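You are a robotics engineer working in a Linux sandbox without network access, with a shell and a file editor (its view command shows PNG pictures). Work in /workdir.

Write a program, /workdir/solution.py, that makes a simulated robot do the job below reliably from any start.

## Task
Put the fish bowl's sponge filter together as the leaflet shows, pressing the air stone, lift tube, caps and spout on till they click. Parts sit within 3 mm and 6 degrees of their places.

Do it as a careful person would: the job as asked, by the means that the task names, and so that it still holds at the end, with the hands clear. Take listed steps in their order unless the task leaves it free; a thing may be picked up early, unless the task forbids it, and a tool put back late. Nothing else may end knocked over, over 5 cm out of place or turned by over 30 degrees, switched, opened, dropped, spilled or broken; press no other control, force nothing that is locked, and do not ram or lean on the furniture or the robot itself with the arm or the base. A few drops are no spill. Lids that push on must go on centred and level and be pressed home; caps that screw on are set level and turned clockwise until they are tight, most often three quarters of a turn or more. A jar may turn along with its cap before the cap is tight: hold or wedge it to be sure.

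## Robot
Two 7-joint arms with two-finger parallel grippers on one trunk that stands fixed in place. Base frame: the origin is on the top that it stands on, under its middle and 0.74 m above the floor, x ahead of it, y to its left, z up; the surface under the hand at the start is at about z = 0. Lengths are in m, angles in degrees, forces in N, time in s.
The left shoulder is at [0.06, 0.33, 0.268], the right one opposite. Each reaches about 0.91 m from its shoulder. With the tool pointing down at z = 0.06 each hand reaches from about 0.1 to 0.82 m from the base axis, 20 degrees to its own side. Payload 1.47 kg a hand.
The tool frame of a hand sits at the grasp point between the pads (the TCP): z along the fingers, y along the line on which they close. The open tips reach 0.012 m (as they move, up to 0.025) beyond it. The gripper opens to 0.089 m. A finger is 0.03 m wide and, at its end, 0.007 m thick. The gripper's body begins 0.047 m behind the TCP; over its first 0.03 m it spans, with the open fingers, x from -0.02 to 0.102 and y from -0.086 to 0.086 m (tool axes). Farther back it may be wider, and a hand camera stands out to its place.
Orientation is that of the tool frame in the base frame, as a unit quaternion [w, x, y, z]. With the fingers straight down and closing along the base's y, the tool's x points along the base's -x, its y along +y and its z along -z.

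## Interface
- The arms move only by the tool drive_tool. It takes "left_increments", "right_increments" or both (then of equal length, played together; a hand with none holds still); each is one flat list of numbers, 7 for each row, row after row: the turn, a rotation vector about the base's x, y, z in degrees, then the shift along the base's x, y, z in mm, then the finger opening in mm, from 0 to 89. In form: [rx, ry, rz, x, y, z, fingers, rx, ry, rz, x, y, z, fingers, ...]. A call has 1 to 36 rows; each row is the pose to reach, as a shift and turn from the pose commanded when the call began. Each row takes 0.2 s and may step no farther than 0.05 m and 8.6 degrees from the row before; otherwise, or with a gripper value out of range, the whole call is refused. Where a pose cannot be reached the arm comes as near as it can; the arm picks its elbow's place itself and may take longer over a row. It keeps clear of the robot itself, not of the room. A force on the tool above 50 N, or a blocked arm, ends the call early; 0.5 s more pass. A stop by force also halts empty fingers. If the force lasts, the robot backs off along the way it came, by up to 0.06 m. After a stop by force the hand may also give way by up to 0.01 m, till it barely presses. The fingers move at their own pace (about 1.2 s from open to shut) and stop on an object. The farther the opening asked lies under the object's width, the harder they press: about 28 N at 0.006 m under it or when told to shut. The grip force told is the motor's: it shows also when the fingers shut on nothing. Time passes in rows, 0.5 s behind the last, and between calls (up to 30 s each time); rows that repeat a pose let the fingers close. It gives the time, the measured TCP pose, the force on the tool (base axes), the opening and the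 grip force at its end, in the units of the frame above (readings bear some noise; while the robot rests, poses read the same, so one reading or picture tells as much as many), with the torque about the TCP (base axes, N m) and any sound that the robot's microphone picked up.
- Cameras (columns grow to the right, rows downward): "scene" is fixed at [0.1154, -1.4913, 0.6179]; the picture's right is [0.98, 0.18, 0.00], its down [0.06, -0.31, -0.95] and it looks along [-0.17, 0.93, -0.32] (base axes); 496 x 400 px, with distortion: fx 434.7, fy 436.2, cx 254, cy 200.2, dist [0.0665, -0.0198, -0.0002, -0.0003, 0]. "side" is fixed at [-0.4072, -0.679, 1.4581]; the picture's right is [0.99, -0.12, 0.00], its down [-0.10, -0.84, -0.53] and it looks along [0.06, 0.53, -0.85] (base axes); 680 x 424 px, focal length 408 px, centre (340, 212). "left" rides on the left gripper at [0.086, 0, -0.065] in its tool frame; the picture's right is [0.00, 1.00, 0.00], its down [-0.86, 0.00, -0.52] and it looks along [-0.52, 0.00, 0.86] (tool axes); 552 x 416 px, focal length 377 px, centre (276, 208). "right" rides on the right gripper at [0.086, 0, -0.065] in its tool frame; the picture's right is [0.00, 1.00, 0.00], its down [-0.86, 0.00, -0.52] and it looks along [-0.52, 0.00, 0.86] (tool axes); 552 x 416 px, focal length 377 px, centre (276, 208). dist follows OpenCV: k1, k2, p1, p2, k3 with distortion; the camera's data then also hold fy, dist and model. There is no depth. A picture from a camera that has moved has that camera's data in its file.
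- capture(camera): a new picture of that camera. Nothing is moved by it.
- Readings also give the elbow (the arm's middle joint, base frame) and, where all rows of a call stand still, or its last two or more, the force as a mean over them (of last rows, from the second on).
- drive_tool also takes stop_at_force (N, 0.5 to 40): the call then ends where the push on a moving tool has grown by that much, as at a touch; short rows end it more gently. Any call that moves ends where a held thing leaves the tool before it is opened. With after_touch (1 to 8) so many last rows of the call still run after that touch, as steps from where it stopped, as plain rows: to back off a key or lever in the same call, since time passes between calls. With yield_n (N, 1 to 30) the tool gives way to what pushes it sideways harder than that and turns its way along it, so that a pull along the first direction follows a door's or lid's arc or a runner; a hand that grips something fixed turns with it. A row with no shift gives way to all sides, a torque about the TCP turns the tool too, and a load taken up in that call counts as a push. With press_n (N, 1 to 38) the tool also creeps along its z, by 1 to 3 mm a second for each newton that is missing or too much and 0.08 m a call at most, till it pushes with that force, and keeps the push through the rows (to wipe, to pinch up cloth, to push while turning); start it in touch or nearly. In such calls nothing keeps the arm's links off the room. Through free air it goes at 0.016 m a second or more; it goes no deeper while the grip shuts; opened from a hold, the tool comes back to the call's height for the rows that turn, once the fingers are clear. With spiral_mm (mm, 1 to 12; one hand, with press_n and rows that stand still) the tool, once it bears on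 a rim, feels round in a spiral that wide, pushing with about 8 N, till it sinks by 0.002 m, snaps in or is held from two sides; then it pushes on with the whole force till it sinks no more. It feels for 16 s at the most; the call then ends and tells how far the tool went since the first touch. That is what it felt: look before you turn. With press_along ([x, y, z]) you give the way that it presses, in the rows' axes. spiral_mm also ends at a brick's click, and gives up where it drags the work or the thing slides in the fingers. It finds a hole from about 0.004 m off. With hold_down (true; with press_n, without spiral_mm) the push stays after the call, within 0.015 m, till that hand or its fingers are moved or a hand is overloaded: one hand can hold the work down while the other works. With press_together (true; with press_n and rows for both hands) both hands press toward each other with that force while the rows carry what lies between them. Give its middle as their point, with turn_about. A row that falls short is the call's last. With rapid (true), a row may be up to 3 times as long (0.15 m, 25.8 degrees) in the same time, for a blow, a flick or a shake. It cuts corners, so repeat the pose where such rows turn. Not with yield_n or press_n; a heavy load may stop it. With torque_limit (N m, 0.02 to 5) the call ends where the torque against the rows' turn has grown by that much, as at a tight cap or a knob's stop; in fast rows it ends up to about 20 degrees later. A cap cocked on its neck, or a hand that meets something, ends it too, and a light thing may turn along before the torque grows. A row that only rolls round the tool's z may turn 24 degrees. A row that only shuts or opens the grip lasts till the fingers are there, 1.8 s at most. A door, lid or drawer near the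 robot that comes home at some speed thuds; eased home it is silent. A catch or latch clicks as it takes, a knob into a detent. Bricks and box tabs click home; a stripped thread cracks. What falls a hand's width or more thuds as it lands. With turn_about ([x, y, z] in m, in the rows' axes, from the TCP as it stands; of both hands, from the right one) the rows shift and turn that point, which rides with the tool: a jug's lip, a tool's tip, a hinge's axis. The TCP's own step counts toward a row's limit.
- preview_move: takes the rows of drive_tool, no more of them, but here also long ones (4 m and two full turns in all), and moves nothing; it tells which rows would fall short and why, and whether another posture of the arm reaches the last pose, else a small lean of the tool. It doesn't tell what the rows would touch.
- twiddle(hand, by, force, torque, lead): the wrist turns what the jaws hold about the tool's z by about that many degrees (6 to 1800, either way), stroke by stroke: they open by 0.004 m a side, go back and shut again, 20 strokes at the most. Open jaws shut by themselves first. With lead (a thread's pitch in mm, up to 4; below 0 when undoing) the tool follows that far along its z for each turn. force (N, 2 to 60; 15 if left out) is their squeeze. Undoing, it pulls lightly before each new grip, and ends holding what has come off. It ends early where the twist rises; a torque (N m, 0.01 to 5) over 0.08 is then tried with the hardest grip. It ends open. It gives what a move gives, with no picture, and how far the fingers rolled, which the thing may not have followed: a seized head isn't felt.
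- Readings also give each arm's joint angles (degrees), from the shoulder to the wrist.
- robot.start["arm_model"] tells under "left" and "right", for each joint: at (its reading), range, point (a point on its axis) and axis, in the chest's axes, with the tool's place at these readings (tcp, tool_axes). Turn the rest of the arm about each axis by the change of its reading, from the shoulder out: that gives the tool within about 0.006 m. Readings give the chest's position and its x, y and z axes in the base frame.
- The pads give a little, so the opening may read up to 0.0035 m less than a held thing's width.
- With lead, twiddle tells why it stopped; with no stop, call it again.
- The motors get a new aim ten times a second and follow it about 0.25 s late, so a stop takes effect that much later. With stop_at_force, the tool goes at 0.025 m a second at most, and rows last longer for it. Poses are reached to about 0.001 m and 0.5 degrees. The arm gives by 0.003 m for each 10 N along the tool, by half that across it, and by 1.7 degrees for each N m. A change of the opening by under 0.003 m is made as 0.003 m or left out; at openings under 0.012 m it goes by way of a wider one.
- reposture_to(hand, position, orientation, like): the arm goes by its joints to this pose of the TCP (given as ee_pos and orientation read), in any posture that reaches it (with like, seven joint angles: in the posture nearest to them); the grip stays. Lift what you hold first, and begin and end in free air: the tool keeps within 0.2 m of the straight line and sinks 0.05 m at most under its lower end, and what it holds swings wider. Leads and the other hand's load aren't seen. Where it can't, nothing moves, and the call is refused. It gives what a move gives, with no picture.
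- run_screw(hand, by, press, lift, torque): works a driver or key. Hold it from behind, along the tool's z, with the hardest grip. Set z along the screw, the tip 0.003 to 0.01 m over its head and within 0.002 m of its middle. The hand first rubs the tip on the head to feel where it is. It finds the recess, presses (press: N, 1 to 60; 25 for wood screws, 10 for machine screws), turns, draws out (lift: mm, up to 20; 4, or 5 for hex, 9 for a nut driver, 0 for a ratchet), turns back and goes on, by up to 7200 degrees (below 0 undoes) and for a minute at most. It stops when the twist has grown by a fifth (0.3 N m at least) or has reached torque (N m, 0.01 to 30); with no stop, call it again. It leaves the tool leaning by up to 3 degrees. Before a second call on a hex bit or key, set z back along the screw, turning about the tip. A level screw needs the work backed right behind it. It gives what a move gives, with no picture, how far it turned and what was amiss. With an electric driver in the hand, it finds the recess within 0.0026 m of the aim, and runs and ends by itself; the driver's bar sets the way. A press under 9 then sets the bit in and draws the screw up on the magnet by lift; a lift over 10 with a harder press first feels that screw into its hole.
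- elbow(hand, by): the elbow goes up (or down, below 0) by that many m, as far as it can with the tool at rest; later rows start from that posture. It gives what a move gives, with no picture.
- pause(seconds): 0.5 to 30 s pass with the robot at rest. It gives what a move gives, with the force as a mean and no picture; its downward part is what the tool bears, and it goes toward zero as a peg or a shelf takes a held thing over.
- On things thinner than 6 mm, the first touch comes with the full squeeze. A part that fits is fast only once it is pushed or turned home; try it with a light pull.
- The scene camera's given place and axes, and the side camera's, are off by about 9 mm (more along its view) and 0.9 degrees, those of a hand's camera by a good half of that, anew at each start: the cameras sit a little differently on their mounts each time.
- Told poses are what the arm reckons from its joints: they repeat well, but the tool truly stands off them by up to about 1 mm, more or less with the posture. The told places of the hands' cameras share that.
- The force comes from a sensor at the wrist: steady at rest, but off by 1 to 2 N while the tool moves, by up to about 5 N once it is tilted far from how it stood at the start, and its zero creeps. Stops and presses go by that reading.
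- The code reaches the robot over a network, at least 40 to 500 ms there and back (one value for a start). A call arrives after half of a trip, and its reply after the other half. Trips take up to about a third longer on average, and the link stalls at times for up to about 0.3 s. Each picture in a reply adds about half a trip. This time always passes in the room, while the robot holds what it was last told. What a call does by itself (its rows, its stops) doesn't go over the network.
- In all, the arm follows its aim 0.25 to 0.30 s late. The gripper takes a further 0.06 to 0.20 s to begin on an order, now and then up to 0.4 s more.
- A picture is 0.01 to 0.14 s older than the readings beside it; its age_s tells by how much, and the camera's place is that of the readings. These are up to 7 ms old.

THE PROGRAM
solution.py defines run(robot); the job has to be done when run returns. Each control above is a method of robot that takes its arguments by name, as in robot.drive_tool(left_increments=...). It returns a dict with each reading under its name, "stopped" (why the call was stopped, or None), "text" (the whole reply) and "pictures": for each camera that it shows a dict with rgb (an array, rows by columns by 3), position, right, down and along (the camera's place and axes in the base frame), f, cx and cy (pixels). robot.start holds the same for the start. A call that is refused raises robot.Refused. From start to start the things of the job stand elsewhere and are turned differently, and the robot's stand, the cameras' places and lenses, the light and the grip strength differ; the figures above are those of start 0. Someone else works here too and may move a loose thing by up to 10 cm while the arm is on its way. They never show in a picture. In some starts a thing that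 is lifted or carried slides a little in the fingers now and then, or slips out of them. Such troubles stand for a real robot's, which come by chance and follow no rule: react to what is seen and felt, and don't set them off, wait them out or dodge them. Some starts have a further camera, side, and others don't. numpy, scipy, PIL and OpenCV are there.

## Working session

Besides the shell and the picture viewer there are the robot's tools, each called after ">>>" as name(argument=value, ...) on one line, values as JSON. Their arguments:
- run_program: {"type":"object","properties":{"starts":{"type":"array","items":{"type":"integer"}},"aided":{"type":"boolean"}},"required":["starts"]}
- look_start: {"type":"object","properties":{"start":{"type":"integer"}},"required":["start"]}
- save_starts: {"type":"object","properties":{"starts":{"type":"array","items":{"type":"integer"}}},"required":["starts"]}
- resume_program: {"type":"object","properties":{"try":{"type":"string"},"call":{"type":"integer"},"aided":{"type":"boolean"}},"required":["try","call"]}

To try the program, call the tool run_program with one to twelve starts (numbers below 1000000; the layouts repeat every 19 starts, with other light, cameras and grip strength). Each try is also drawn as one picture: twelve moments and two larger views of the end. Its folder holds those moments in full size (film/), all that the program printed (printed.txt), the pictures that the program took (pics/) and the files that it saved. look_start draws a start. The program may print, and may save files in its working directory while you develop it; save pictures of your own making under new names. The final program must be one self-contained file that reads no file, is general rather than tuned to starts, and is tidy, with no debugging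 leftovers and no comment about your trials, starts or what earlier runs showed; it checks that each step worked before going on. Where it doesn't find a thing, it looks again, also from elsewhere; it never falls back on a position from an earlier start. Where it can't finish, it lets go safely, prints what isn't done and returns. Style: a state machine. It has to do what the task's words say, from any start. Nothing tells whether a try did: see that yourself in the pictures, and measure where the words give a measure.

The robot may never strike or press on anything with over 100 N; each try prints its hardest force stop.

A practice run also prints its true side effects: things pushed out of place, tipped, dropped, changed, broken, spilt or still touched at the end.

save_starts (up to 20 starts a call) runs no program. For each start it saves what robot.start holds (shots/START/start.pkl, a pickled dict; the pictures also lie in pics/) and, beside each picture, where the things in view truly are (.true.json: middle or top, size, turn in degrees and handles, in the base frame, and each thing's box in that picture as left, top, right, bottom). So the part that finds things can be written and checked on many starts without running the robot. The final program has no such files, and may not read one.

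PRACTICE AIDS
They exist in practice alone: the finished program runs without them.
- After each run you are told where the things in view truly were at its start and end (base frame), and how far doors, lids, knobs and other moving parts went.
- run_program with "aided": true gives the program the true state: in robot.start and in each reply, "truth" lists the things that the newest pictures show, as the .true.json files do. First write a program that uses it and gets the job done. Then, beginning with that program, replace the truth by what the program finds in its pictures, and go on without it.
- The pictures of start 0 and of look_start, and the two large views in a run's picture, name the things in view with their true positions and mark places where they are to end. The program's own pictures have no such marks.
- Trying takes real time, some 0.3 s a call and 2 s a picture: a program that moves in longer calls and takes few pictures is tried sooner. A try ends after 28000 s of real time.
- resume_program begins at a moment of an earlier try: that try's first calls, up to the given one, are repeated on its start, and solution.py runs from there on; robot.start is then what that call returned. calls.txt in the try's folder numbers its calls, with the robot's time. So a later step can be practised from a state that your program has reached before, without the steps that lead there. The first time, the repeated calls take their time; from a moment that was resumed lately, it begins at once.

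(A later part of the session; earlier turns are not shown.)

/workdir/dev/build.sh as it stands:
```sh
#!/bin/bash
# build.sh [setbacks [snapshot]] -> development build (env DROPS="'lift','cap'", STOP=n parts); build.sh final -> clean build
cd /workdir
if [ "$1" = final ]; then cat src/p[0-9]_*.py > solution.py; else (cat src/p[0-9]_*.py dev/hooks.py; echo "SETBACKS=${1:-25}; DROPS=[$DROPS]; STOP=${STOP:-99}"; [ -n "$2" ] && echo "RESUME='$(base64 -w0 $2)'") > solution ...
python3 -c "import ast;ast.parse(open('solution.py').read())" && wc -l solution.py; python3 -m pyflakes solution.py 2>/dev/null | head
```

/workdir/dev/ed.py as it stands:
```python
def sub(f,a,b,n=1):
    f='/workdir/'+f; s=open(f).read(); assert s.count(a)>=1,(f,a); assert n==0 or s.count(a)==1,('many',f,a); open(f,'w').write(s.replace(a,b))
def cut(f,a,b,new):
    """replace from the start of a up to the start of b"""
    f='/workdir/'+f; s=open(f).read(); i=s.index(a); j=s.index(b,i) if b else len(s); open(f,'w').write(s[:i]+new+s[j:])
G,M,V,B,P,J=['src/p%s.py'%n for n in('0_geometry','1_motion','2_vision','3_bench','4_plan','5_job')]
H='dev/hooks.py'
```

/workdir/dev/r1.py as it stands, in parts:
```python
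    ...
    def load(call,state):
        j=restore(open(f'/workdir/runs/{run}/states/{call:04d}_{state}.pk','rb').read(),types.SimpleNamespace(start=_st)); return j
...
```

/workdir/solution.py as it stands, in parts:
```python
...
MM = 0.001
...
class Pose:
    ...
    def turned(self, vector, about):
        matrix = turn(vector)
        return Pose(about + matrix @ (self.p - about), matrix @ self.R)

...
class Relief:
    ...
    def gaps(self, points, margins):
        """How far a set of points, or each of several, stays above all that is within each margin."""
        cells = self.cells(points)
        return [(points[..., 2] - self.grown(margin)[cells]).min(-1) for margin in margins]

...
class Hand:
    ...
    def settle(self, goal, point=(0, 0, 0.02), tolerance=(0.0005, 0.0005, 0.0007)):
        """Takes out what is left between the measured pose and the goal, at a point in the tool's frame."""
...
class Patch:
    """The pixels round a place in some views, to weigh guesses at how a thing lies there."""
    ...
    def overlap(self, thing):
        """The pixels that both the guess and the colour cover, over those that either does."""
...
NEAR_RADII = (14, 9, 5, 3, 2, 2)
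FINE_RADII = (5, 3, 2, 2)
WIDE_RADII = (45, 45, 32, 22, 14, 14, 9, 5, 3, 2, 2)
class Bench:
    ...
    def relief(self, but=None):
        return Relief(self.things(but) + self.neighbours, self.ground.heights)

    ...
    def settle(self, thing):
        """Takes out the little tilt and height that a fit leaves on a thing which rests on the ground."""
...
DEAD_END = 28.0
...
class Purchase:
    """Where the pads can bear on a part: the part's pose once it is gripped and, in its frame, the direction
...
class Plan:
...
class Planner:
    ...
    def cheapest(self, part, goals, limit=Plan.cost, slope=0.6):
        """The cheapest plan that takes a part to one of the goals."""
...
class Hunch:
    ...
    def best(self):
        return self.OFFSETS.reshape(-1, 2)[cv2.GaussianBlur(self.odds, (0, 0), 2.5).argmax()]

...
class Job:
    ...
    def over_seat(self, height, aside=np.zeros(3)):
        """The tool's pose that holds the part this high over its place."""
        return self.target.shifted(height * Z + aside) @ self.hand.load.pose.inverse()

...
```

```bash
cd /workdir && cat src/p2_vision.py
```

```text
# ---------------------------------------------------------------- pictures

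# Colours as log(red / green), log(blue / green) and log(green), each less that of the bare board.
SHADES = [
    ("board", 0.0, 0.0, 0.05), ("board", -0.07, 0.04, -0.2), ("board", 0.08, -0.15, 0.1),
    ("table", 0.08, -0.04, -0.5), ("table", 0.03, -0.01, -1.1), ("table", 0.25, -0.4, -0.6),
    ("table", -0.05, 0.02, -0.7), ("paper", -0.06, 0.14, 0.15), ("mat", -0.37, 0.17, -0.75),
    ("dark", -0.16, 0.23, -0.5), ("dark", -0.11, 0.21, -1.0), ("dark", -0.09, 0.17, -1.9),
    ("dark", -0.15, 0.22, -0.1),
    ("blue", -0.65, 0.69, -0.4), ("blue", -0.6, 0.65, -1.2), ("pale", -0.4, 0.39, -0.05),
    ("pale", -0.38, 0.38, -0.5), ("green", -0.8, -0.22, -0.2), ("green", -0.7, -0.2, -0.9),
    ("clear", -0.36, -0.12, -0.3), ("clear", -0.4, -0.14, -0.9),
]
BOARD_SHADE = np.array([0.08, -0.18, 5.08])
ALIKE = {"green": ("green", "clear"), "clear": ("green", "clear")}


def camera_pose(picture):
    u, _, v = np.linalg.svd(np.array([picture[key] for key in ("right", "down", "along")], float).T)
    return Pose(picture["position"], u @ v)


def pick(image, pixels, method=cv2.INTER_LINEAR):
    """Values of an image at pixel places that are given as rows by columns by 2."""
    return cv2.remap(image, np.ascontiguousarray(pixels, np.float32), None, method,
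                     borderMode=cv2.BORDER_REPLICATE)


def cut_off(corners, least):
    """Points that span the part of a convex body that lies beyond a least z."""
    kept, lost = corners[corners[:, 2] >= least], corners[corners[:, 2] < least]
    spans = lost[None] - kept[:, None]
    crossings = kept[:, None] + spans * (least - kept[:, None, 2:]) / spans[..., 2:]
    return np.vstack([kept, crossings.reshape(-1, 3)])


class View:
    """A picture of a hand's camera, with where it was taken from."""

    def __init__(self, picture, hand):
        self.hand, self.tool = hand, hand.pose
        self.focal = float(picture["f"])
        self.centre = np.array([picture["cx"], picture["cy"]], float) - 0.5
        self.image = cv2.GaussianBlur(np.asarray(picture["rgb"], np.float32), (0, 0), 0.7)
        self.size = np.array(self.image.shape[1::-1])
        self.fingers = Thing(Kind("fingers", "dark", finger_solids(round(hand.width / MM, 1))), self.tool)
        self.links = Thing(Kind("links", "dark", link_solids(round(hand.width / MM))), self.tool)
        self.carried = [Thing(load.kind.pinched(hand.width, load.pose.R[1]), self.tool @ load.pose)
                        for load in [hand.load] if load]
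        self.shares = {}

    @property
    def camera(self):
        return self.tool @ self.hand.mount

    def project(self, points):
        local = self.camera.inverse() @ points
        return local[..., :2] / np.maximum(local[..., 2:], 0.01) * self.focal + self.centre

    def rays(self, pixels):
        return np.c_[(pixels - self.centre) / self.focal, np.ones(len(pixels))] @ self.camera.R.T

    def shows(self, pixels, border=3):
        return ((pixels > border) & (pixels < self.size - 1 - border)).all(-1)

    def board_tint(self, board):
        """The gains that give the bare board its usual colour in this camera."""
        grid = np.array(list(itertools.product(np.linspace(-0.1, 0.1, 30), np.linspace(-0.2, 0.2, 60), [0])))
        pixels = self.project(board.pose @ grid + BOARD_TOP * Z)
        colours = pick(self.image, pixels[self.shows(pixels)][None])[0]
        colours = colours[colours[:, 0] >= np.percentile(colours[:, 0], 45)]
        return np.exp(BOARD_SHADE[2] + np.array([BOARD_SHADE[0], 0, BOARD_SHADE[1]])) / np.median(colours, 0)

    @cached_property
    def labels(self):
        red, green, blue = cv2.split(np.log(cv2.GaussianBlur(self.image, (0, 0), 0.7) * self.hand.tint + 4))
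        weights = np.array([1, 1, 0.2], np.float32)
        shade = (np.dstack([red - green, blue - green, green]) - BOARD_SHADE).astype(np.float32) * weights
        known = np.array([row[1:] for row in SHADES], np.float32) * weights
        return (shade @ known.T - (known ** 2).sum(1) / 2).argmax(-1)

    def share(self, colour):
        """How surely each pixel has this colour, from 0 to 1."""
        if colour not in self.shares:
            wanted = np.array([row[0] in ALIKE.get(colour, (colour,)) for row in SHADES], np.float32)
            self.shares[colour] = cv2.GaussianBlur(wanted[self.labels], (0, 0), 0.7)
        return self.shares[colour]

    def mask(self, things, grow=0):
        """The pixels that things cover."""
        mask, back = np.zeros(self.image.shape[:2], np.uint8), self.camera.inverse()
        for thing in things:
            for solid in thing.kind.solids:
                points = cut_off(back @ thing.pose @ solid.corners, 0.02)
                if len(points):
                    pixels = points[:, :2] / points[:, 2:] * self.focal + self.centre
                    cv2.fillConvexPoly(mask, cv2.convexHull((pixels * 8).astype(np.int32)), 1, shift=3)
        return cv2.dilate(mask, np.ones((2 * grow + 1,) * 2, np.uint8)) > 0

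    def blind(self, colour, things, grow):
        """The pixels that tell nothing of a further thing of this colour; it does show before dark ones."""
        backdrops = [thing for thing in things if thing.kind.colour == "dark" and colour not in ("dark", None)]
        blind = self.mask([thing for thing in things if thing not in backdrops], 2)
        blind |= self.mask([self.fingers, self.links], grow)
        return blind | (self.mask(backdrops, 2) & (self.share(colour) < 0.5)) if backdrops else blind

    def depths(self, rays, things):
        """The depth at which each ray first meets one of the things."""
        depths = np.full(len(rays), np.inf)
        eye, lengths = self.camera.p, np.linalg.norm(rays, axis=1)
        for thing in things:
            back = thing.pose.inverse()
            origin, local = back @ eye, rays @ back.R.T
            for solid in thing.kind.solids:
                way = solid.middle - origin
                near = np.flatnonzero(way @ way - (local @ way / lengths) ** 2 < solid.radius ** 2)
                if len(near):
                    enter, leave = solid.crossing(origin, local[near])
                    depths[near] = np.minimum(depths[near], np.where((enter < leave) & (enter > 0), enter, np.inf))
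        return depths

    def contour(self, corners, spacing):
        """Points round the picture of a convex figure, with the outward normals there."""
        pixels = self.project(corners)
        ring = cv2.convexHull(pixels.astype(np.float32), returnPoints=False)[:, 0]
        ring = np.r_[ring, ring[0]]
        sides = np.diff(pixels[ring], axis=0)
        marks = np.r_[0, np.cumsum(np.linalg.norm(sides, axis=1) + 1e-9)]
        count = int(np.clip(marks[-1] / spacing, 10, 120))
        spots = (np.arange(count) + 0.5) * marks[-1] / count
        k = np.searchsorted(marks, spots) - 1
        shares = ((spots - marks[k]) / (marks[k + 1] - marks[k]))[:, None]
        points = corners[ring[k]] * (1 - shares) + corners[ring[k + 1]] * shares
        return points, sides[k][:, ::-1] * [1, -1] / (marks[k + 1] - marks[k])[:, None]

    def outline(self, thing, others):
        """The visible edges of a thing: points, normals, and which of them lie on its silhouette."""
        eye = thing.pose.inverse() @ self.camera.p
        figures = [(solid.corners, True) for solid in thing.kind.solids]
        figures += [(rim, False) for rim in thing.kind.rims
                    if unit(eye - rim.mean(0))[2] * np.sign(rim[0, 2] - thing.kind.length / 2) > 0.3]
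        pieces = [(*self.contour(thing.pose @ corners, 3.5), outer) for corners, outer in figures]
        points, normals = (np.vstack([piece[k] for piece in pieces]) for k in (0, 1))
        outer = np.concatenate([np.full(len(piece[0]), piece[2]) for piece in pieces])
        pixels, depths = self.project(points), (self.camera.inverse() @ points)[:, 2]
        beside = self.rays(pixels + np.where(outer, 1.5, 3)[:, None] * normals)
        own = self.depths(beside, [thing])
        keep = self.shows(pixels) & np.where(outer, np.isinf(own), np.abs(own - depths) < 0.008)
        for rays in (beside, self.rays(pixels - 2 * normals)):
            keep &= self.depths(rays, others) > depths - 0.003
        hand = [self.links] if thing is self.fingers else [self.links, self.fingers]
        for shift in (-3, 3):
            keep &= self.depths(self.rays(pixels + shift * normals), hand) > depths + 0.012
        return points[keep], normals[keep], outer[keep]

    def edges(self, pixels, normals, outer, colour, radius):
        """How far along each normal the likeliest edge lies, and whether there is one."""
        steps = np.arange(-radius - 3, radius + 3.01, 0.5)
        lines = pixels[:, None] + steps[None, :, None] * normals[:, None]
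        along = (normals[:, ::-1] * [1, -1])[:, None]
        profile = sum(pick(self.image, lines + k * along, cv2.INTER_CUBIC) for k in (-1, 0, 1)) / 3
        slope = np.linalg.norm((profile[:, 2:] - profile[:, :-2]) * self.hand.tint, axis=2)[:, 3:-3]
        share = pick(self.share(colour), lines)
        border = np.where(outer[:, None], (0.2 + share[:, :-10]) * (1.2 - share[:, 10:]), 1)
        peak = (slope[:, 1:-1] >= slope[:, :-2]) & (slope[:, 1:-1] >= slope[:, 2:]) & (slope[:, 1:-1] > 2.5)
        score = peak * np.sqrt(slope[:, 1:-1]) * border * np.exp(-0.5 * (steps[5:-5] / radius) ** 2)
        best, row = score.argmax(1), np.arange(len(pixels))
        before, top, after = (slope[row, best + k] for k in range(3))
        return (steps[5:-5][best] + 0.25 * (before - after) / np.minimum(before - 2 * top + after, -1e-6),
                score.max(1) > 0.3)


def fit(things, views, others, spread, radii, frame=np.eye(3), calibrate=False):
    """Moves things as one till their edges lie on those in the views. Tells what share then do.

    The spread says how far off their pose may be, along and about the frame's axes. The edges are
    sought within each of the radii (pixels) in turn. Calibrating also corrects the camera's mount,
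    with the fingers as a further mark.
    """
    hand, count = views[0].hand, 12 + 2 * len(views)
    slack = np.r_[spread[:3], np.radians(spread[3:]), np.repeat([0.012, 0.01], 3) * calibrate,
                  np.full(count - 12, 0.7 if len(views) > 1 else 0)] + 1e-7
    total, support = np.zeros(count), 0.0
    for radius in radii:
        slopes, misses, seen, pivot = [], [], 0, things[0].middle
        for k, view in enumerate(views):
            for figure in things + [view.fingers] * calibrate:
                moves = figure is not view.fingers
                hiding = [other for other in others + things + view.carried if other is not figure] * moves
                points, normals, outer = view.outline(figure, hiding)
                if len(points) < 5:
                    continue
                pixels = view.project(points) + total[12 + 2 * k:14 + 2 * k] * moves
                miss, found = view.edges(pixels, normals, outer, figure.kind.colour, radius)
                found &= outer | (radius < 10)
                local = view.camera.inverse() @ points
                pull = np.c_[normals, -(normals * local[:, :2]).sum(1) / local[:, 2]] * view.focal / local[:, 2:]
                push = pull @ view.camera.R.T * moves
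                rows = np.zeros((len(points), count))
                rows[:, :12] = np.c_[push @ frame, np.cross(points - pivot, push) @ frame,
                                     -pull, -np.cross(local, pull)]
                rows[:, 12 + 2 * k:14 + 2 * k] = normals * moves
                slopes.append(rows[found] * slack)
                misses.append(miss[found])
                seen += len(points)
        if not slopes:
            return 0.0
        slopes, misses, step = np.vstack(slopes), np.concatenate(misses), np.zeros(count)
        for width in (0.7 * radius, 0.4 * radius, 0.3 * radius):
            weighted = slopes.T / (1 + ((misses - slopes @ step) / width) ** 2) / max(1.0, width) ** 2
            step = np.linalg.solve(weighted @ slopes + np.eye(count), weighted @ misses - total / slack)
        support = float((np.abs(misses - slopes @ step) < 0.9).sum() / seen)
        step *= slack
        total += step
        for thing in things:
            thing.pose = thing.pose.turned(frame @ np.degrees(step[3:6]), pivot).shifted(frame @ step[:3])
        if calibrate:
            hand.mount = hand.mount @ Pose(step[6:9], turn(np.degrees(step[9:12])))
    return support


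def spread_of(shift, degrees):
    return np.r_[np.broadcast_to(shift, 3), np.broadcast_to(degrees, 3)].astype(float)


class Patch:
    """The pixels round a place in some views, to weigh guesses at how a thing lies there."""

    def __init__(self, kind, middle, views, others):
        self.parts = []
        reach = np.linalg.norm(kind.corners - kind.middle, axis=1).max() + 0.008
        for view in views:
            distance = norm(middle - view.camera.p)
            hiding = [other for other in others if other.kind.colour in ALIKE.get(kind.colour, (kind.colour,))
                      or (other.kind.colour != "board" and norm(other.middle - view.camera.p) < distance)]
            disc = np.zeros(view.image.shape[:2], np.uint8)
            cv2.circle(disc, view.project(middle).round().astype(int).tolist(),
                       int(1.1 * view.focal * reach / distance), 1, -1)
            valid = np.flatnonzero((disc > 0) & ~view.blind(kind.colour, hiding, 5))
            self.parts.append((view, valid, view.share(kind.colour).ravel()[valid]))

    def overlap(self, thing):
        """The pixels that both the guess and the colour cover, over those that either does."""
        both, either = 0.0, 30.0
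        for view, valid, share in self.parts:
            covered = view.mask([thing]).ravel()[valid]
            both += share[covered].sum()
            either += covered.sum() + share[~covered].sum()
        return float(both / either)


def resting(kind, axes, place, ground):
    """A thing that lies on the ground in this attitude, its middle over the place."""
    thing = Thing(kind, Pose(level(place) - level(axes @ kind.middle), axes))
    thing.pose = thing.pose.shifted(-ground.gap(thing.corners) * Z)
    return thing


def attitudes(kind):
    """The ways that a thing other than a tube may stand or lie."""
    if kind is FOOT:
        return [turn(yaw * Z) for yaw in range(-90, 90, 10)]
    spins = range(0, 360, 30) if kind is SPOUT else [0]
    rolls = (SPOUT_ROLL, -SPOUT_ROLL) if kind is SPOUT else [0]
    upright = [turn(spin * Z) @ turn(flip * X) for spin in spins for flip in ((0, 180) if kind is SPOUT else [0])]
    lying = [turn(yaw * Z) @ turn(90 * Y) @ turn(roll * Z) for yaw in range(0, 360, 20) for roll in rolls]
    tipped = [turn(30 * toward(yaw)) for yaw in range(0, 360, 60)] if kind in (CAP, COARSE, FINE) else []
    return upright + lying + tipped


def fallen_tubes(kind, place, views, others, props):
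    """Ways that a tube may lie or lean near a place, those first whose axis runs best along its colour."""
    shifts = np.array(list(itertools.product(*[np.arange(-0.03, 0.031, 0.005)] * 2, [0])))
    ways = np.array([unit(toward(yaw) + slope * Z) for yaw in range(0, 360, 6) for slope in (0, 0.2, 0.4, 0.7)])
    marks = np.linspace(-0.5, 0.5, 13)[:, None] * kind.length
    lines = (level(place) + shifts[:, None, None] + ways[:, None] * marks).reshape(-1, len(marks), 3)
    lines[..., 2] += kind.radius - props.gaps(lines, [0.004])[0][:, None]
    scores = np.zeros(len(lines))
    for view in views:
        share = np.where(view.blind(kind.colour, [other for other in others if other.kind.colour != "board"], 5),
                         0.3, view.share(kind.colour)).astype(np.float32)
        share = cv2.GaussianBlur(share, (0, 0), 0.6 * kind.radius * view.focal / norm(place - view.camera.p))
        scores += pick(share, view.project(lines).reshape(len(shifts), -1, 2)).reshape(lines.shape[:2]).mean(1)
    return [Thing(kind, Pose(line[0], turn(swing(Z, line[-1] - line[0])))) for line in lines[np.argsort(-scores)[:400]]]


def guesses_at(kind, place, views, others, grounds):
    """Ways that a thing may rest at a place, the likeliest first."""
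    if kind in TUBES:
        return fallen_tubes(kind, place, views, others, grounds[-1])
    starts = [resting(kind, axes, place, ground) for ground in grounds for axes in attitudes(kind)]
    patch = Patch(kind, np.mean([start.middle for start in starts], axis=0), views, others)
    return sorted(starts, key=patch.overlap, reverse=True)


def differ(a, b):
    """Whether two guesses at a thing lie too far apart to end in the same fit."""
    degrees = angle(a.pose.axis, b.pose.axis)
    if a.kind in TUBES:
        return min(degrees, 180 - degrees) > 14 or norm(a.middle - b.middle) > 0.012
    return (degrees > 25 or abs(a.middle[2] - b.middle[2]) > 0.01
            or (a.kind in (SPOUT, FOOT) and angle(a.pose.R[:, 0], b.pose.R[:, 0]) > 50))


def appraise(thing, views, others, grounds, radii):
    """Fits a guess to the views. Tells from 0 to 1 how well it then explains them and rests on something."""
    kind = thing.kind
    support = fit([thing], views, others, spread_of([0.02, 0.02, 0.004], [1, 1, 25] if kind is FOOT else 25), radii)
    afloat = max(0.0, min(abs(ground.gap(thing.pose @ kind_skin(kind))) for ground in grounds) - 0.004) / 0.05
    askew = 0.06 * (7 < thing.tilt % 90 < 83)
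    return Patch(kind, thing.middle, views, others).overlap(thing) * (0.5 + 0.5 * support) - afloat - askew


def locate(kind, place, views, others, grounds, radii, guesses=(), tries=7):
    """The best fit of a thing near a place, with its worth."""
    chosen = [Thing(kind, guess.pose) for guess in guesses]
    for start in guesses_at(kind, place, views, others, grounds) if len(chosen) < tries else []:
        if len(chosen) < tries and all(differ(start, other) for other in chosen):
            chosen.append(start)
    return max(((thing, appraise(thing, views, others, grounds, radii)) for thing in chosen), key=lambda pair: pair[1])


def marking(thing, views):
    """How much greener a tube looks at its mark than just above that, where it is clear or has slots."""
    pose, steps = thing.pose, []
    for view in views:
        facing = thing.kind.radius * unit(np.cross(np.cross(pose.axis, view.camera.p - pose.p), pose.axis))
        ring = np.array([turn(degrees * pose.axis) @ facing for degrees in range(-50, 51, 10)])
        band = pose.p + ring + (thing.kind.mark + np.arange(8) * MM)[:, None, None] * pose.axis
        colours = [pick(view.image, view.project(band + above * pose.axis)) * view.hand.tint for above in (0, 0.01)]
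        steps.append(np.subtract(*[np.log(np.percentile(np.maximum(c[..., 1] - c[..., 0], 0), 30) + 8) for c in colours]))
    return float(np.mean(steps))


def hollowness(thing, views):
    """How much darker than its margin the middle of a thing's lower end looks; None if it isn't seen."""
    kind, end = thing.kind, thing.pose
    view = max(views, key=lambda view: -unit(view.camera.p - end.p) @ end.axis)
    sight = unit(view.camera.p - end.p)
    if -sight @ end.axis < 0.3:
        return None
    across = unit(np.cross(end.axis, sight))
    middles = np.array([end.p + a * across + b * np.cross(end.axis, across)
                        for a in np.linspace(-0.0007, 0.0007, 5) for b in np.linspace(-0.0012, 0.0012, 5)])
    reach = 0.55 * kind.socket + 0.45 * kind.radius
    left, middle, right = (pick(view.image, view.project(middles + side * reach * across)[None])[0].sum(1) + 10
                           for side in (-1, 0, 1))
    return float(np.log(np.minimum(left, right) / middle).max())


def plan_view(views, colour, height, hiding=()):
    """A map of where the views see a colour at a height, or a map of heights; with no colour, of their brightness."""
    places = Relief.places(*np.indices(Relief.SHAPE)) + np.asarray(height)[..., None] * Z
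    votes, lookers = np.zeros(Relief.SHAPE, np.float32), np.zeros(Relief.SHAPE, np.float32)
    for view in views:
        pixels = view.project(places)
        hidden = view.blind(colour, hiding, 8 if view.hand.calibrated else 25) | view.mask(view.carried, 8)
        seen = view.shows(pixels) * pick((~hidden).astype(np.float32), pixels)
        votes += seen * pick(view.share(colour) if colour else np.log(view.image[..., 1] + 4), pixels)
        lookers += seen
    return np.where(lookers > 0.5, votes / np.maximum(lookers, 0.5), 0).astype(np.float32)


def box_sum(chart, length, breadth):
    """The mean of a map over a box round each cell."""
    return cv2.blur(chart, (int(breadth / Relief.CELL) | 1, int(length / Relief.CELL) | 1))


def room_map(taken):
    """How far each cell of a map is from the nearest one that is taken."""
    return cv2.distanceTransform((~taken).astype(np.uint8), cv2.DIST_L2, 3) * Relief.CELL


def peaks(chart, apart, least, most):
    """The places of a map's highest tops."""
    chart, found = chart.copy(), []
    while len(found) < most and chart.max() > least:
        row, column = np.unravel_index(chart.argmax(), chart.shape)
        found.append(Relief.places(row, column))
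        cv2.circle(chart, (int(column), int(row)), int(apart / Relief.CELL), 0, -1)
    return found


def blob_middles(chart, least_area):
    count, _, stats, middles = cv2.connectedComponentsWithStats((chart > 0.5).astype(np.uint8))
    return [Relief.places(*middles[k][::-1]) for k in range(1, count)
            if stats[k, cv2.CC_STAT_AREA] * Relief.CELL ** 2 > least_area]
```

```bash
cd /workdir && cat src/p3_bench.py; awk 'length>120 {print FILENAME": "FNR": "$0}' src/*.py
```

```text
# ---------------------------------------------------------------- the workplace

COARSE_RADII = (8, 5, 3, 2)
NEAR_RADII = (14, 9, 5, 3, 2, 2)
FINE_RADII = (5, 3, 2, 2)
WIDE_RADII = (45, 45, 32, 22, 14, 14, 9, 5, 3, 2, 2)


class Bench:
    """What is known of the workplace and of the things on it."""

    def __init__(self, hands):
        self.posts = [Thing(MAST, Pose())] + [Thing(ARM_BASE, Pose(level(hand.chain.shoulder))) for hand in hands]
        self.board = Thing(BOARD, Pose([0.31, 0, 0]))
        self.leaflets, self.neighbours, self.holders = [], [], []
        self.mat = self.ground = self.foot = None
        self.loose, self.pending, self.fitted = [], [], []
        self.sorted_out = False
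        self.let_downs = []

    def things(self, but=None):
        """All that can hide a part from a camera."""
        return [thing for thing in self.surroundings + self.assembly if thing is not None and thing is not but]

    def relief(self, but=None):
        return Relief(self.things(but) + self.neighbours, self.ground.heights)

    def grounds(self):
        """What a part may rest on: the ground alone, and the ground with the holders and the foot on it."""
        props = Relief(self.holders, self.ground.heights)
        if self.foot:
            props.add(FOOT.solids[0], self.foot.pose)
        return [self.ground, props]

    def airspace(self):
        """The relief for ways through the air, with room for what is not known or may have been moved."""
        unknown = 0.22 if self.ground is None else 0.05 if self.sorted_out else 0.115
        return Relief(self.things() + self.pending + self.neighbours, np.full(Relief.SHAPE, unknown, np.float32))

    @property
    def assembly(self):
        return [self.foot] + self.fitted

    @property
    def surroundings(self):
        return self.posts + self.leaflets + self.holders + self.loose

    def find_furniture(self, views):
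        """Finds the board, the leaflet behind it and the neighbouring kit's mat beside it."""
        hand = views[0].hand
        hand.tint = views[len(views) // 2].board_tint(self.board)
        bare = plan_view(views, "board", BOARD_TOP)
        contrast = box_sum(bare, 0.22, 0.52) - 0.9 * box_sum(bare, 0.25, 0.55)
        board = Thing(BOARD, Pose(peaks(contrast, 0.1, -1, 1)[0]))
        if fit([board], views, [], spread_of([0.02, 0.02, 0], [0, 0, 5]), NEAR_RADII) < 0.25:
            raise Trouble("the work board is not to be seen")
        self.board = board
        mat = Thing(MAT, board.pose @ Pose([0, self.mat_edge(views), 0]))
        self.mat, self.ground = mat, Relief([board, mat])
        self.neighbours = [Thing(OTHER_KIT, mat.pose)]
        self.find_leaflet(views)

    def mat_edge(self, views):
        """How far left of the board's middle the mat begins."""
        sides = np.arange(0.26, 0.45, 0.001)
        grid = np.array([[[x, y, BOARD_TOP] for x in np.linspace(-0.09, 0.09, 40)] for y in sides])
        share = plan_view(views, "mat", BOARD_TOP)[Relief.cells(self.board.pose @ grid)].mean(1)
        return sides[np.argmax(share > 0.4)] if share.max() > 0.4 else sides[-1]

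    def find_leaflet(self, views):
        """Finds the leaflet by its lower edge: the longest step from dark to bright behind the board."""
        light = plan_view(views, None, LEAFLET_BASE)
        step = np.clip(np.roll(light, -2, 0) - np.roll(light, 2, 0), 0, 0.5) * (np.roll(light, 2, 0) > 0)
        line = np.linspace(-0.21, 0.21, 70)[:, None] * Y
        poses = [self.board.pose @ Pose([x, y, 0], turn(yaw * Z)) for x in np.arange(0.114, 0.2, 0.002)
                 for y in np.arange(-0.12, 0.12, 0.006) for yaw in np.arange(-10.5, 10.6, 0.75)]
        edges = np.array([pose @ line for pose in poses])
        sharp = np.clip(np.roll(light, -1, 0) - np.roll(light, 1, 0), 0, 0.8)
        pose = poses[int((step + 0.2 * sharp)[Relief.cells(edges)].sum(1).argmax())]
        self.leaflets = [Thing(LEAFLET, pose), Thing(OTHER_LEAFLET, self.mat.pose @ Pose([0.125, 0.02, 0]))]

    def is_by_leaflet(self, thing):
        x, y, _ = (self.leaflets[0].pose.inverse() @ thing.corners).T
        return x.max() > -0.025 and np.abs(y).min() < 0.23

    def follow_board(self, views):
        """Makes the ground agree with close views, for parts that lie by the board's edge."""
        board = Thing(BOARD, self.board.pose)
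        fit([board], views, self.things(), spread_of([0.0015, 0.0015, 0], [0, 0, 0.15]), FINE_RADII)
        self.ground = Relief([board, self.mat])

    def in_area(self, place):
        return 0.04 < place[0] < 0.65 and -0.46 < place[1] < self.mat.pose.p[1] + 0.13

    def candidates(self, kind, views, standing=False):
        """Things of a kind that the views show and that are not known yet, each with its worth."""
        others, grounds = self.things(), self.grounds()
        hiding = [thing for thing in others if thing.kind.colour != "board"]
        if standing:
            chart = np.mean([plan_view(views, kind.colour, z, hiding) for z in (0.04, 0.06, 0.08, 0.1)], axis=0)
            places = peaks(box_sum(chart, 0.012, 0.012), 0.025, 0.45, 5)
        else:
            heights = np.maximum(grounds[-1].heights, BOARD_TOP) + min(kind.radius, kind.length / 2)
            chart = box_sum(plan_view(views, kind.colour, heights, hiding), 1.3 * kind.radius, 1.3 * kind.radius)
            places = blob_middles(chart, 0.3 * kind.radius * kind.length) + peaks(chart, 1.8 * kind.radius, 0.55, 8)
        found, tried = [], []
        for place in filter(self.in_area, places):
            if all(norm(place - other) > 0.5 * kind.radius for other in tried) and len(tried) < 12:
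                tried.append(place)
                upright = [resting(kind, np.eye(3), place, self.ground)] * standing
                found.append(locate(kind, place, views, others, grounds, COARSE_RADII, upright, 2 - standing))
        return found

    def doubt(self, thing):
        """A deduction for a find like those that closer looks did not bear out."""
        return 0.1 * sum(other.kind is thing.kind and norm(other.middle - thing.middle) < 0.015
                         for other in self.let_downs)

    def is_vacant(self, thing):
        return all(norm(level(thing.middle - other.middle)) > 0.8 * max(thing.kind.radius, other.kind.radius)
                   for other in self.loose + self.fitted)

    def find_foot(self, views):
        known, self.foot = self.foot, None
        foot, worth = max(self.candidates(FOOT, views), key=lambda pair: pair[1], default=(None, 0))
        self.foot = foot if worth > 0.45 else known
        if worth <= 0.45:
            raise Trouble("the filter's foot is not to be seen")

    def find_loose(self, views, wanted):
        """Adds the loose parts that the views show, the plainest first, up to the numbers that are wanted."""
        pool = {}
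        for kinds, standing in ((TUBES, True), ((COARSE,), False), ((FINE,), False),
                                (TUBES, False), ((SPOUT,), False), ((CAP,), False), ((STONE,), False)):
            for kind in kinds:
                if self.count(kind) < wanted.count(kind):
                    pool.update(self.candidates(kind, views, standing))
            self.adopt(pool, views, wanted, 0.55)
        self.adopt(pool, views, wanted, 0.36)

    def adopt(self, pool, views, wanted, least):
        """Takes the best finds out of a pool of them; those near each are then weighed anew."""
        while True:
            fitting = [thing for thing, worth in pool.items() if worth - self.doubt(thing) > least
                       and self.count(thing.kind) < wanted.count(thing.kind) and self.is_vacant(thing)]
            if not fitting:
                return
            best = max(fitting, key=lambda thing: pool[thing] - self.doubt(thing))
            self.loose.append(best)
            del pool[best]
            for thing in pool:
                if (norm(thing.middle - best.middle) < thing.kind.length + best.kind.length
                        and self.count(thing.kind) < wanted.count(thing.kind)):
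                    pool[thing] = appraise(thing, views, self.things(), self.grounds(), FINE_RADII)

    def face_inlet(self, views):
        """Turns the foot's frame so that its x points along the air inlet."""
        darkness = []
        for side in (1, -1):
            point = self.foot.pose @ [side * 0.04, 0, 0.012]
            facing = [view for view in views if side * (view.camera.p - point) @ self.foot.pose.R[:, 0] > -0.03]
            darkness.append(np.mean([pick(view.share("dark"), view.project(point)[None, None]).item()
                                     for view in facing] or [0.5]))
        if darkness[1] > darkness[0] + 0.3:
            self.foot.pose = self.foot.pose.turned(180 * Z, self.foot.pose.p)

    def refit_assembly(self, views, hiding=(), shifts=(Pose(),)):
        """Follows the foot, with all that is on it, from guesses at its move. Tells whether it is found."""
        best, found = 0.0, self.assembly

        def attempt(things, shift, reach, turns, radii):
            moved = [Thing(thing.kind, shift @ thing.pose) for thing in things]
            spread = spread_of([reach, reach, 0.001], [0, 0, turns])
            support = fit(moved, views, self.surroundings + list(hiding), spread, radii)
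            return (support, moved) if support > best + 0.02 else (best, found)

        for shift, search in itertools.product(shifts, ((0.002, 2, FINE_RADII), (0.004, 3, NEAR_RADII),
                                                        (0.02, 15, WIDE_RADII))):
            if best < 0.75:
                best, found = attempt(self.assembly, shift, *search)
        for way in (X, -X, Y, -Y):
            if 0.3 < best < 0.7:
                best, found = attempt(found, Pose(0.007 * found[0].pose.R @ way), 0.004, 3, COARSE_RADII)
        if best < 0.45:
            return False
        for thing, new in zip(self.assembly, found):
            thing.pose = new.pose
        return True

    def find_assembly(self, views):
        """Finds the foot with all that is on it, also after it has been moved."""
        if self.refit_assembly(views):
            return
        centre = level(self.foot.pose.p)
        places = peaks(box_sum(plan_view(views, "dark", 0.025), 0.06, 0.08), 0.03, 0.3, 12)
        shifts = [Pose(place - centre).turned(yaw * Z, place) for place in places
                  if norm(place - centre) < 0.15 for yaw in (0, -20, 20, -40, 40, -60, 60)]
        if not self.refit_assembly(views, shifts=shifts):
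            raise Trouble("the filter is not to be seen")

    def settle(self, thing):
        """Takes out the little tilt and height that a fit leaves on a thing which rests on the ground."""
        axis = thing.pose.axis
        for rest in (Z, -Z) + (unit(level(axis)),) * (thing.kind is not STRAINER):
            if angle(axis, rest) < 7:
                thing.pose = thing.pose.turned(swing(axis, rest), thing.middle)
        gap = min((ground.gap(thing.corners) for ground in self.grounds()), key=abs)
        if abs(gap) < 0.0035:
            thing.pose = thing.pose.shifted(-gap * Z)

    def free_spots(self, relief):
        """Places on the bare board with the most room round them, those that the arms reach best first."""
        bare = (Relief([self.board]).heights > 0) & (relief.heights < BOARD_TOP + MM)
        room = room_map(~bare)
        x, y, _ = np.moveaxis(Relief.places(*np.indices(Relief.SHAPE)), -1, 0)
        chart = (np.minimum(room, 0.04) + 0.2 * np.minimum(room_map(relief.heights > 0.05), 0.1)
                 - 0.04 * np.abs(x - 0.34) - 0.02 * np.abs(np.abs(y) - 0.15))
        return peaks((chart * (room > 0.022)).astype(np.float32), 0.08, 0, 6)

    def count(self, kind):
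        return sum(thing.kind is kind for thing in self.loose)

    def note_holders(self):
        """The lift tube stands on a peg and the strainers stand in a rack; both stay as obstacles."""
        standing = [thing for thing in self.loose if thing.kind in TUBES and thing.pose.axis[2] > 0.9]
        self.holders = [Thing(PEG, Pose(level(thing.middle) + BOARD_TOP * Z)) for thing in standing
                        if thing.kind is LIFT]
        strainers = [level(thing.middle) for thing in standing if thing.kind is STRAINER]
        if len(strainers) == 2:
            self.holders.append(Thing(RACK, Pose(np.mean(strainers, axis=0) + BOARD_TOP * Z,
                                                 turn(heading(strainers[1] - strainers[0]) * Z))))


src/p1_motion.py: 290:         options = np.array([pose.p[2] + np.maximum(0, self.MARGINS[0] - np.array(relief.gaps(pose @ skin, self.MARGINS)))
src/p2_vision.py: 331:         steps.append(np.subtract(*[np.log(np.percentile(np.maximum(c[..., 1] - c[..., 0], 0), 30) + 8) for c in colours]))
src/p4_plan.py: 92:             yield Purchase(3, pose.turned(skew * Z, part.middle), side * Y, width, line, kind.middle, abs(skew) / 2 * MM)
src/p4_plan.py: 300:             staged = self.cheapest(self.part, goals, direct.cost - 1.5 if direct.hand else DEAD_END + 14) if goals else Plan()
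src/p5_job.py: 388:         guesses = [(0, 0.0003, 1, 0.0, FINE_RADII), (0, 0.0003, 1, 0.02, NEAR_RADII), (0, 0.004, 8, 0.15, WIDE_RADII[2:])]
src/p5_job.py: 491:         hand.settle(self.over_seat(depth + 0.003, frame @ self.hunch.best()), hand.load.pose.p, (0.0004, 0.0004, 0.0015))
src/p5_job.py: 558:             worth = support * (0.2 + 0.8 * Patch(seat.kind, part.middle, views, others).overlap(part)) - 0.1 * (high > 0)
```

```bash
cd /workdir && python3 - <<'E'
exec(open('dev/ed.py').read())
sub(M,"""        options = np.array([pose.p[2] + np.maximum(0, self.MARGINS[0] - np.array(relief.gaps(pose @ skin, self.MARGINS)))
                            for pose in path])
""","""        gaps = np.array([relief.gaps(pose @ skin, self.MARGINS) for pose in path])
        options = np.array([pose.p[2:] for pose in path]) + np.maximum(0, self.MARGINS[0] - gaps)
""")
sub(V,"""        steps.append(np.subtract(*[np.log(np.percentile(np.maximum(c[..., 1] - c[..., 0], 0), 30) + 8) for c in colours]))
""","""        greens = [np.percentile(np.maximum(colour[..., 1] - colour[..., 0], 0), 30) + 8 for colour in colours]
        steps.append(np.log(greens[0] / greens[1]))
""")
sub(P,"""            yield Purchase(3, pose.turned(skew * Z, part.middle), side * Y, width, line, kind.middle, abs(skew) / 2 * MM)
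""","""            turned = pose.turned(skew * Z, part.middle)
            yield Purchase(3, turned, side * Y, width, line, kind.middle, abs(skew) / 2 * MM)
""")
sub(P,"""            staged = self.cheapest(self.part, goals, direct.cost - 1.5 if direct.hand else DEAD_END + 14) if goals else Plan()
""","""            limit = direct.cost - 1.5 if direct.hand else DEAD_END + 14
            staged = self.cheapest(self.part, goals, limit) if goals else Plan()
""")
sub(J,"""        guesses = [(0, 0.0003, 1, 0.0, FINE_RADII), (0, 0.0003, 1, 0.02, NEAR_RADII), (0, 0.004, 8, 0.15, WIDE_RADII[2:])]
""","""        guesses = [(0, 0.0003, 1, 0.0, FINE_RADII), (0, 0.0003, 1, 0.02, NEAR_RADII),
                   (0, 0.004, 8, 0.15, WIDE_RADII[2:])]
""")
sub(J,"""        hand.settle(self.over_seat(depth + 0.003, frame @ self.hunch.best()), hand.load.pose.p, (0.0004, 0.0004, 0.0015))
""","""        start = self.over_seat(depth + 0.003, frame @ self.hunch.best())
        hand.settle(start, hand.load.pose.p, (0.0004, 0.0004, 0.0015))
""")
sub(J,"""            worth = support * (0.2 + 0.8 * Patch(seat.kind, part.middle, views, others).overlap(part)) - 0.1 * (high > 0)
""","""            overlap = Patch(seat.kind, part.middle, views, others).overlap(part)
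            worth = support * (0.2 + 0.8 * overlap) - 0.1 * (high > 0)
""")
E
dev/build.sh final; awk 'length>120' solution.py | wc -l; cp -r src /tmp/src_037; md5sum solution.py
```

```text
2505 solution.py
0
0d278922ea591b70ee85914e25e064cf  solution.py
```

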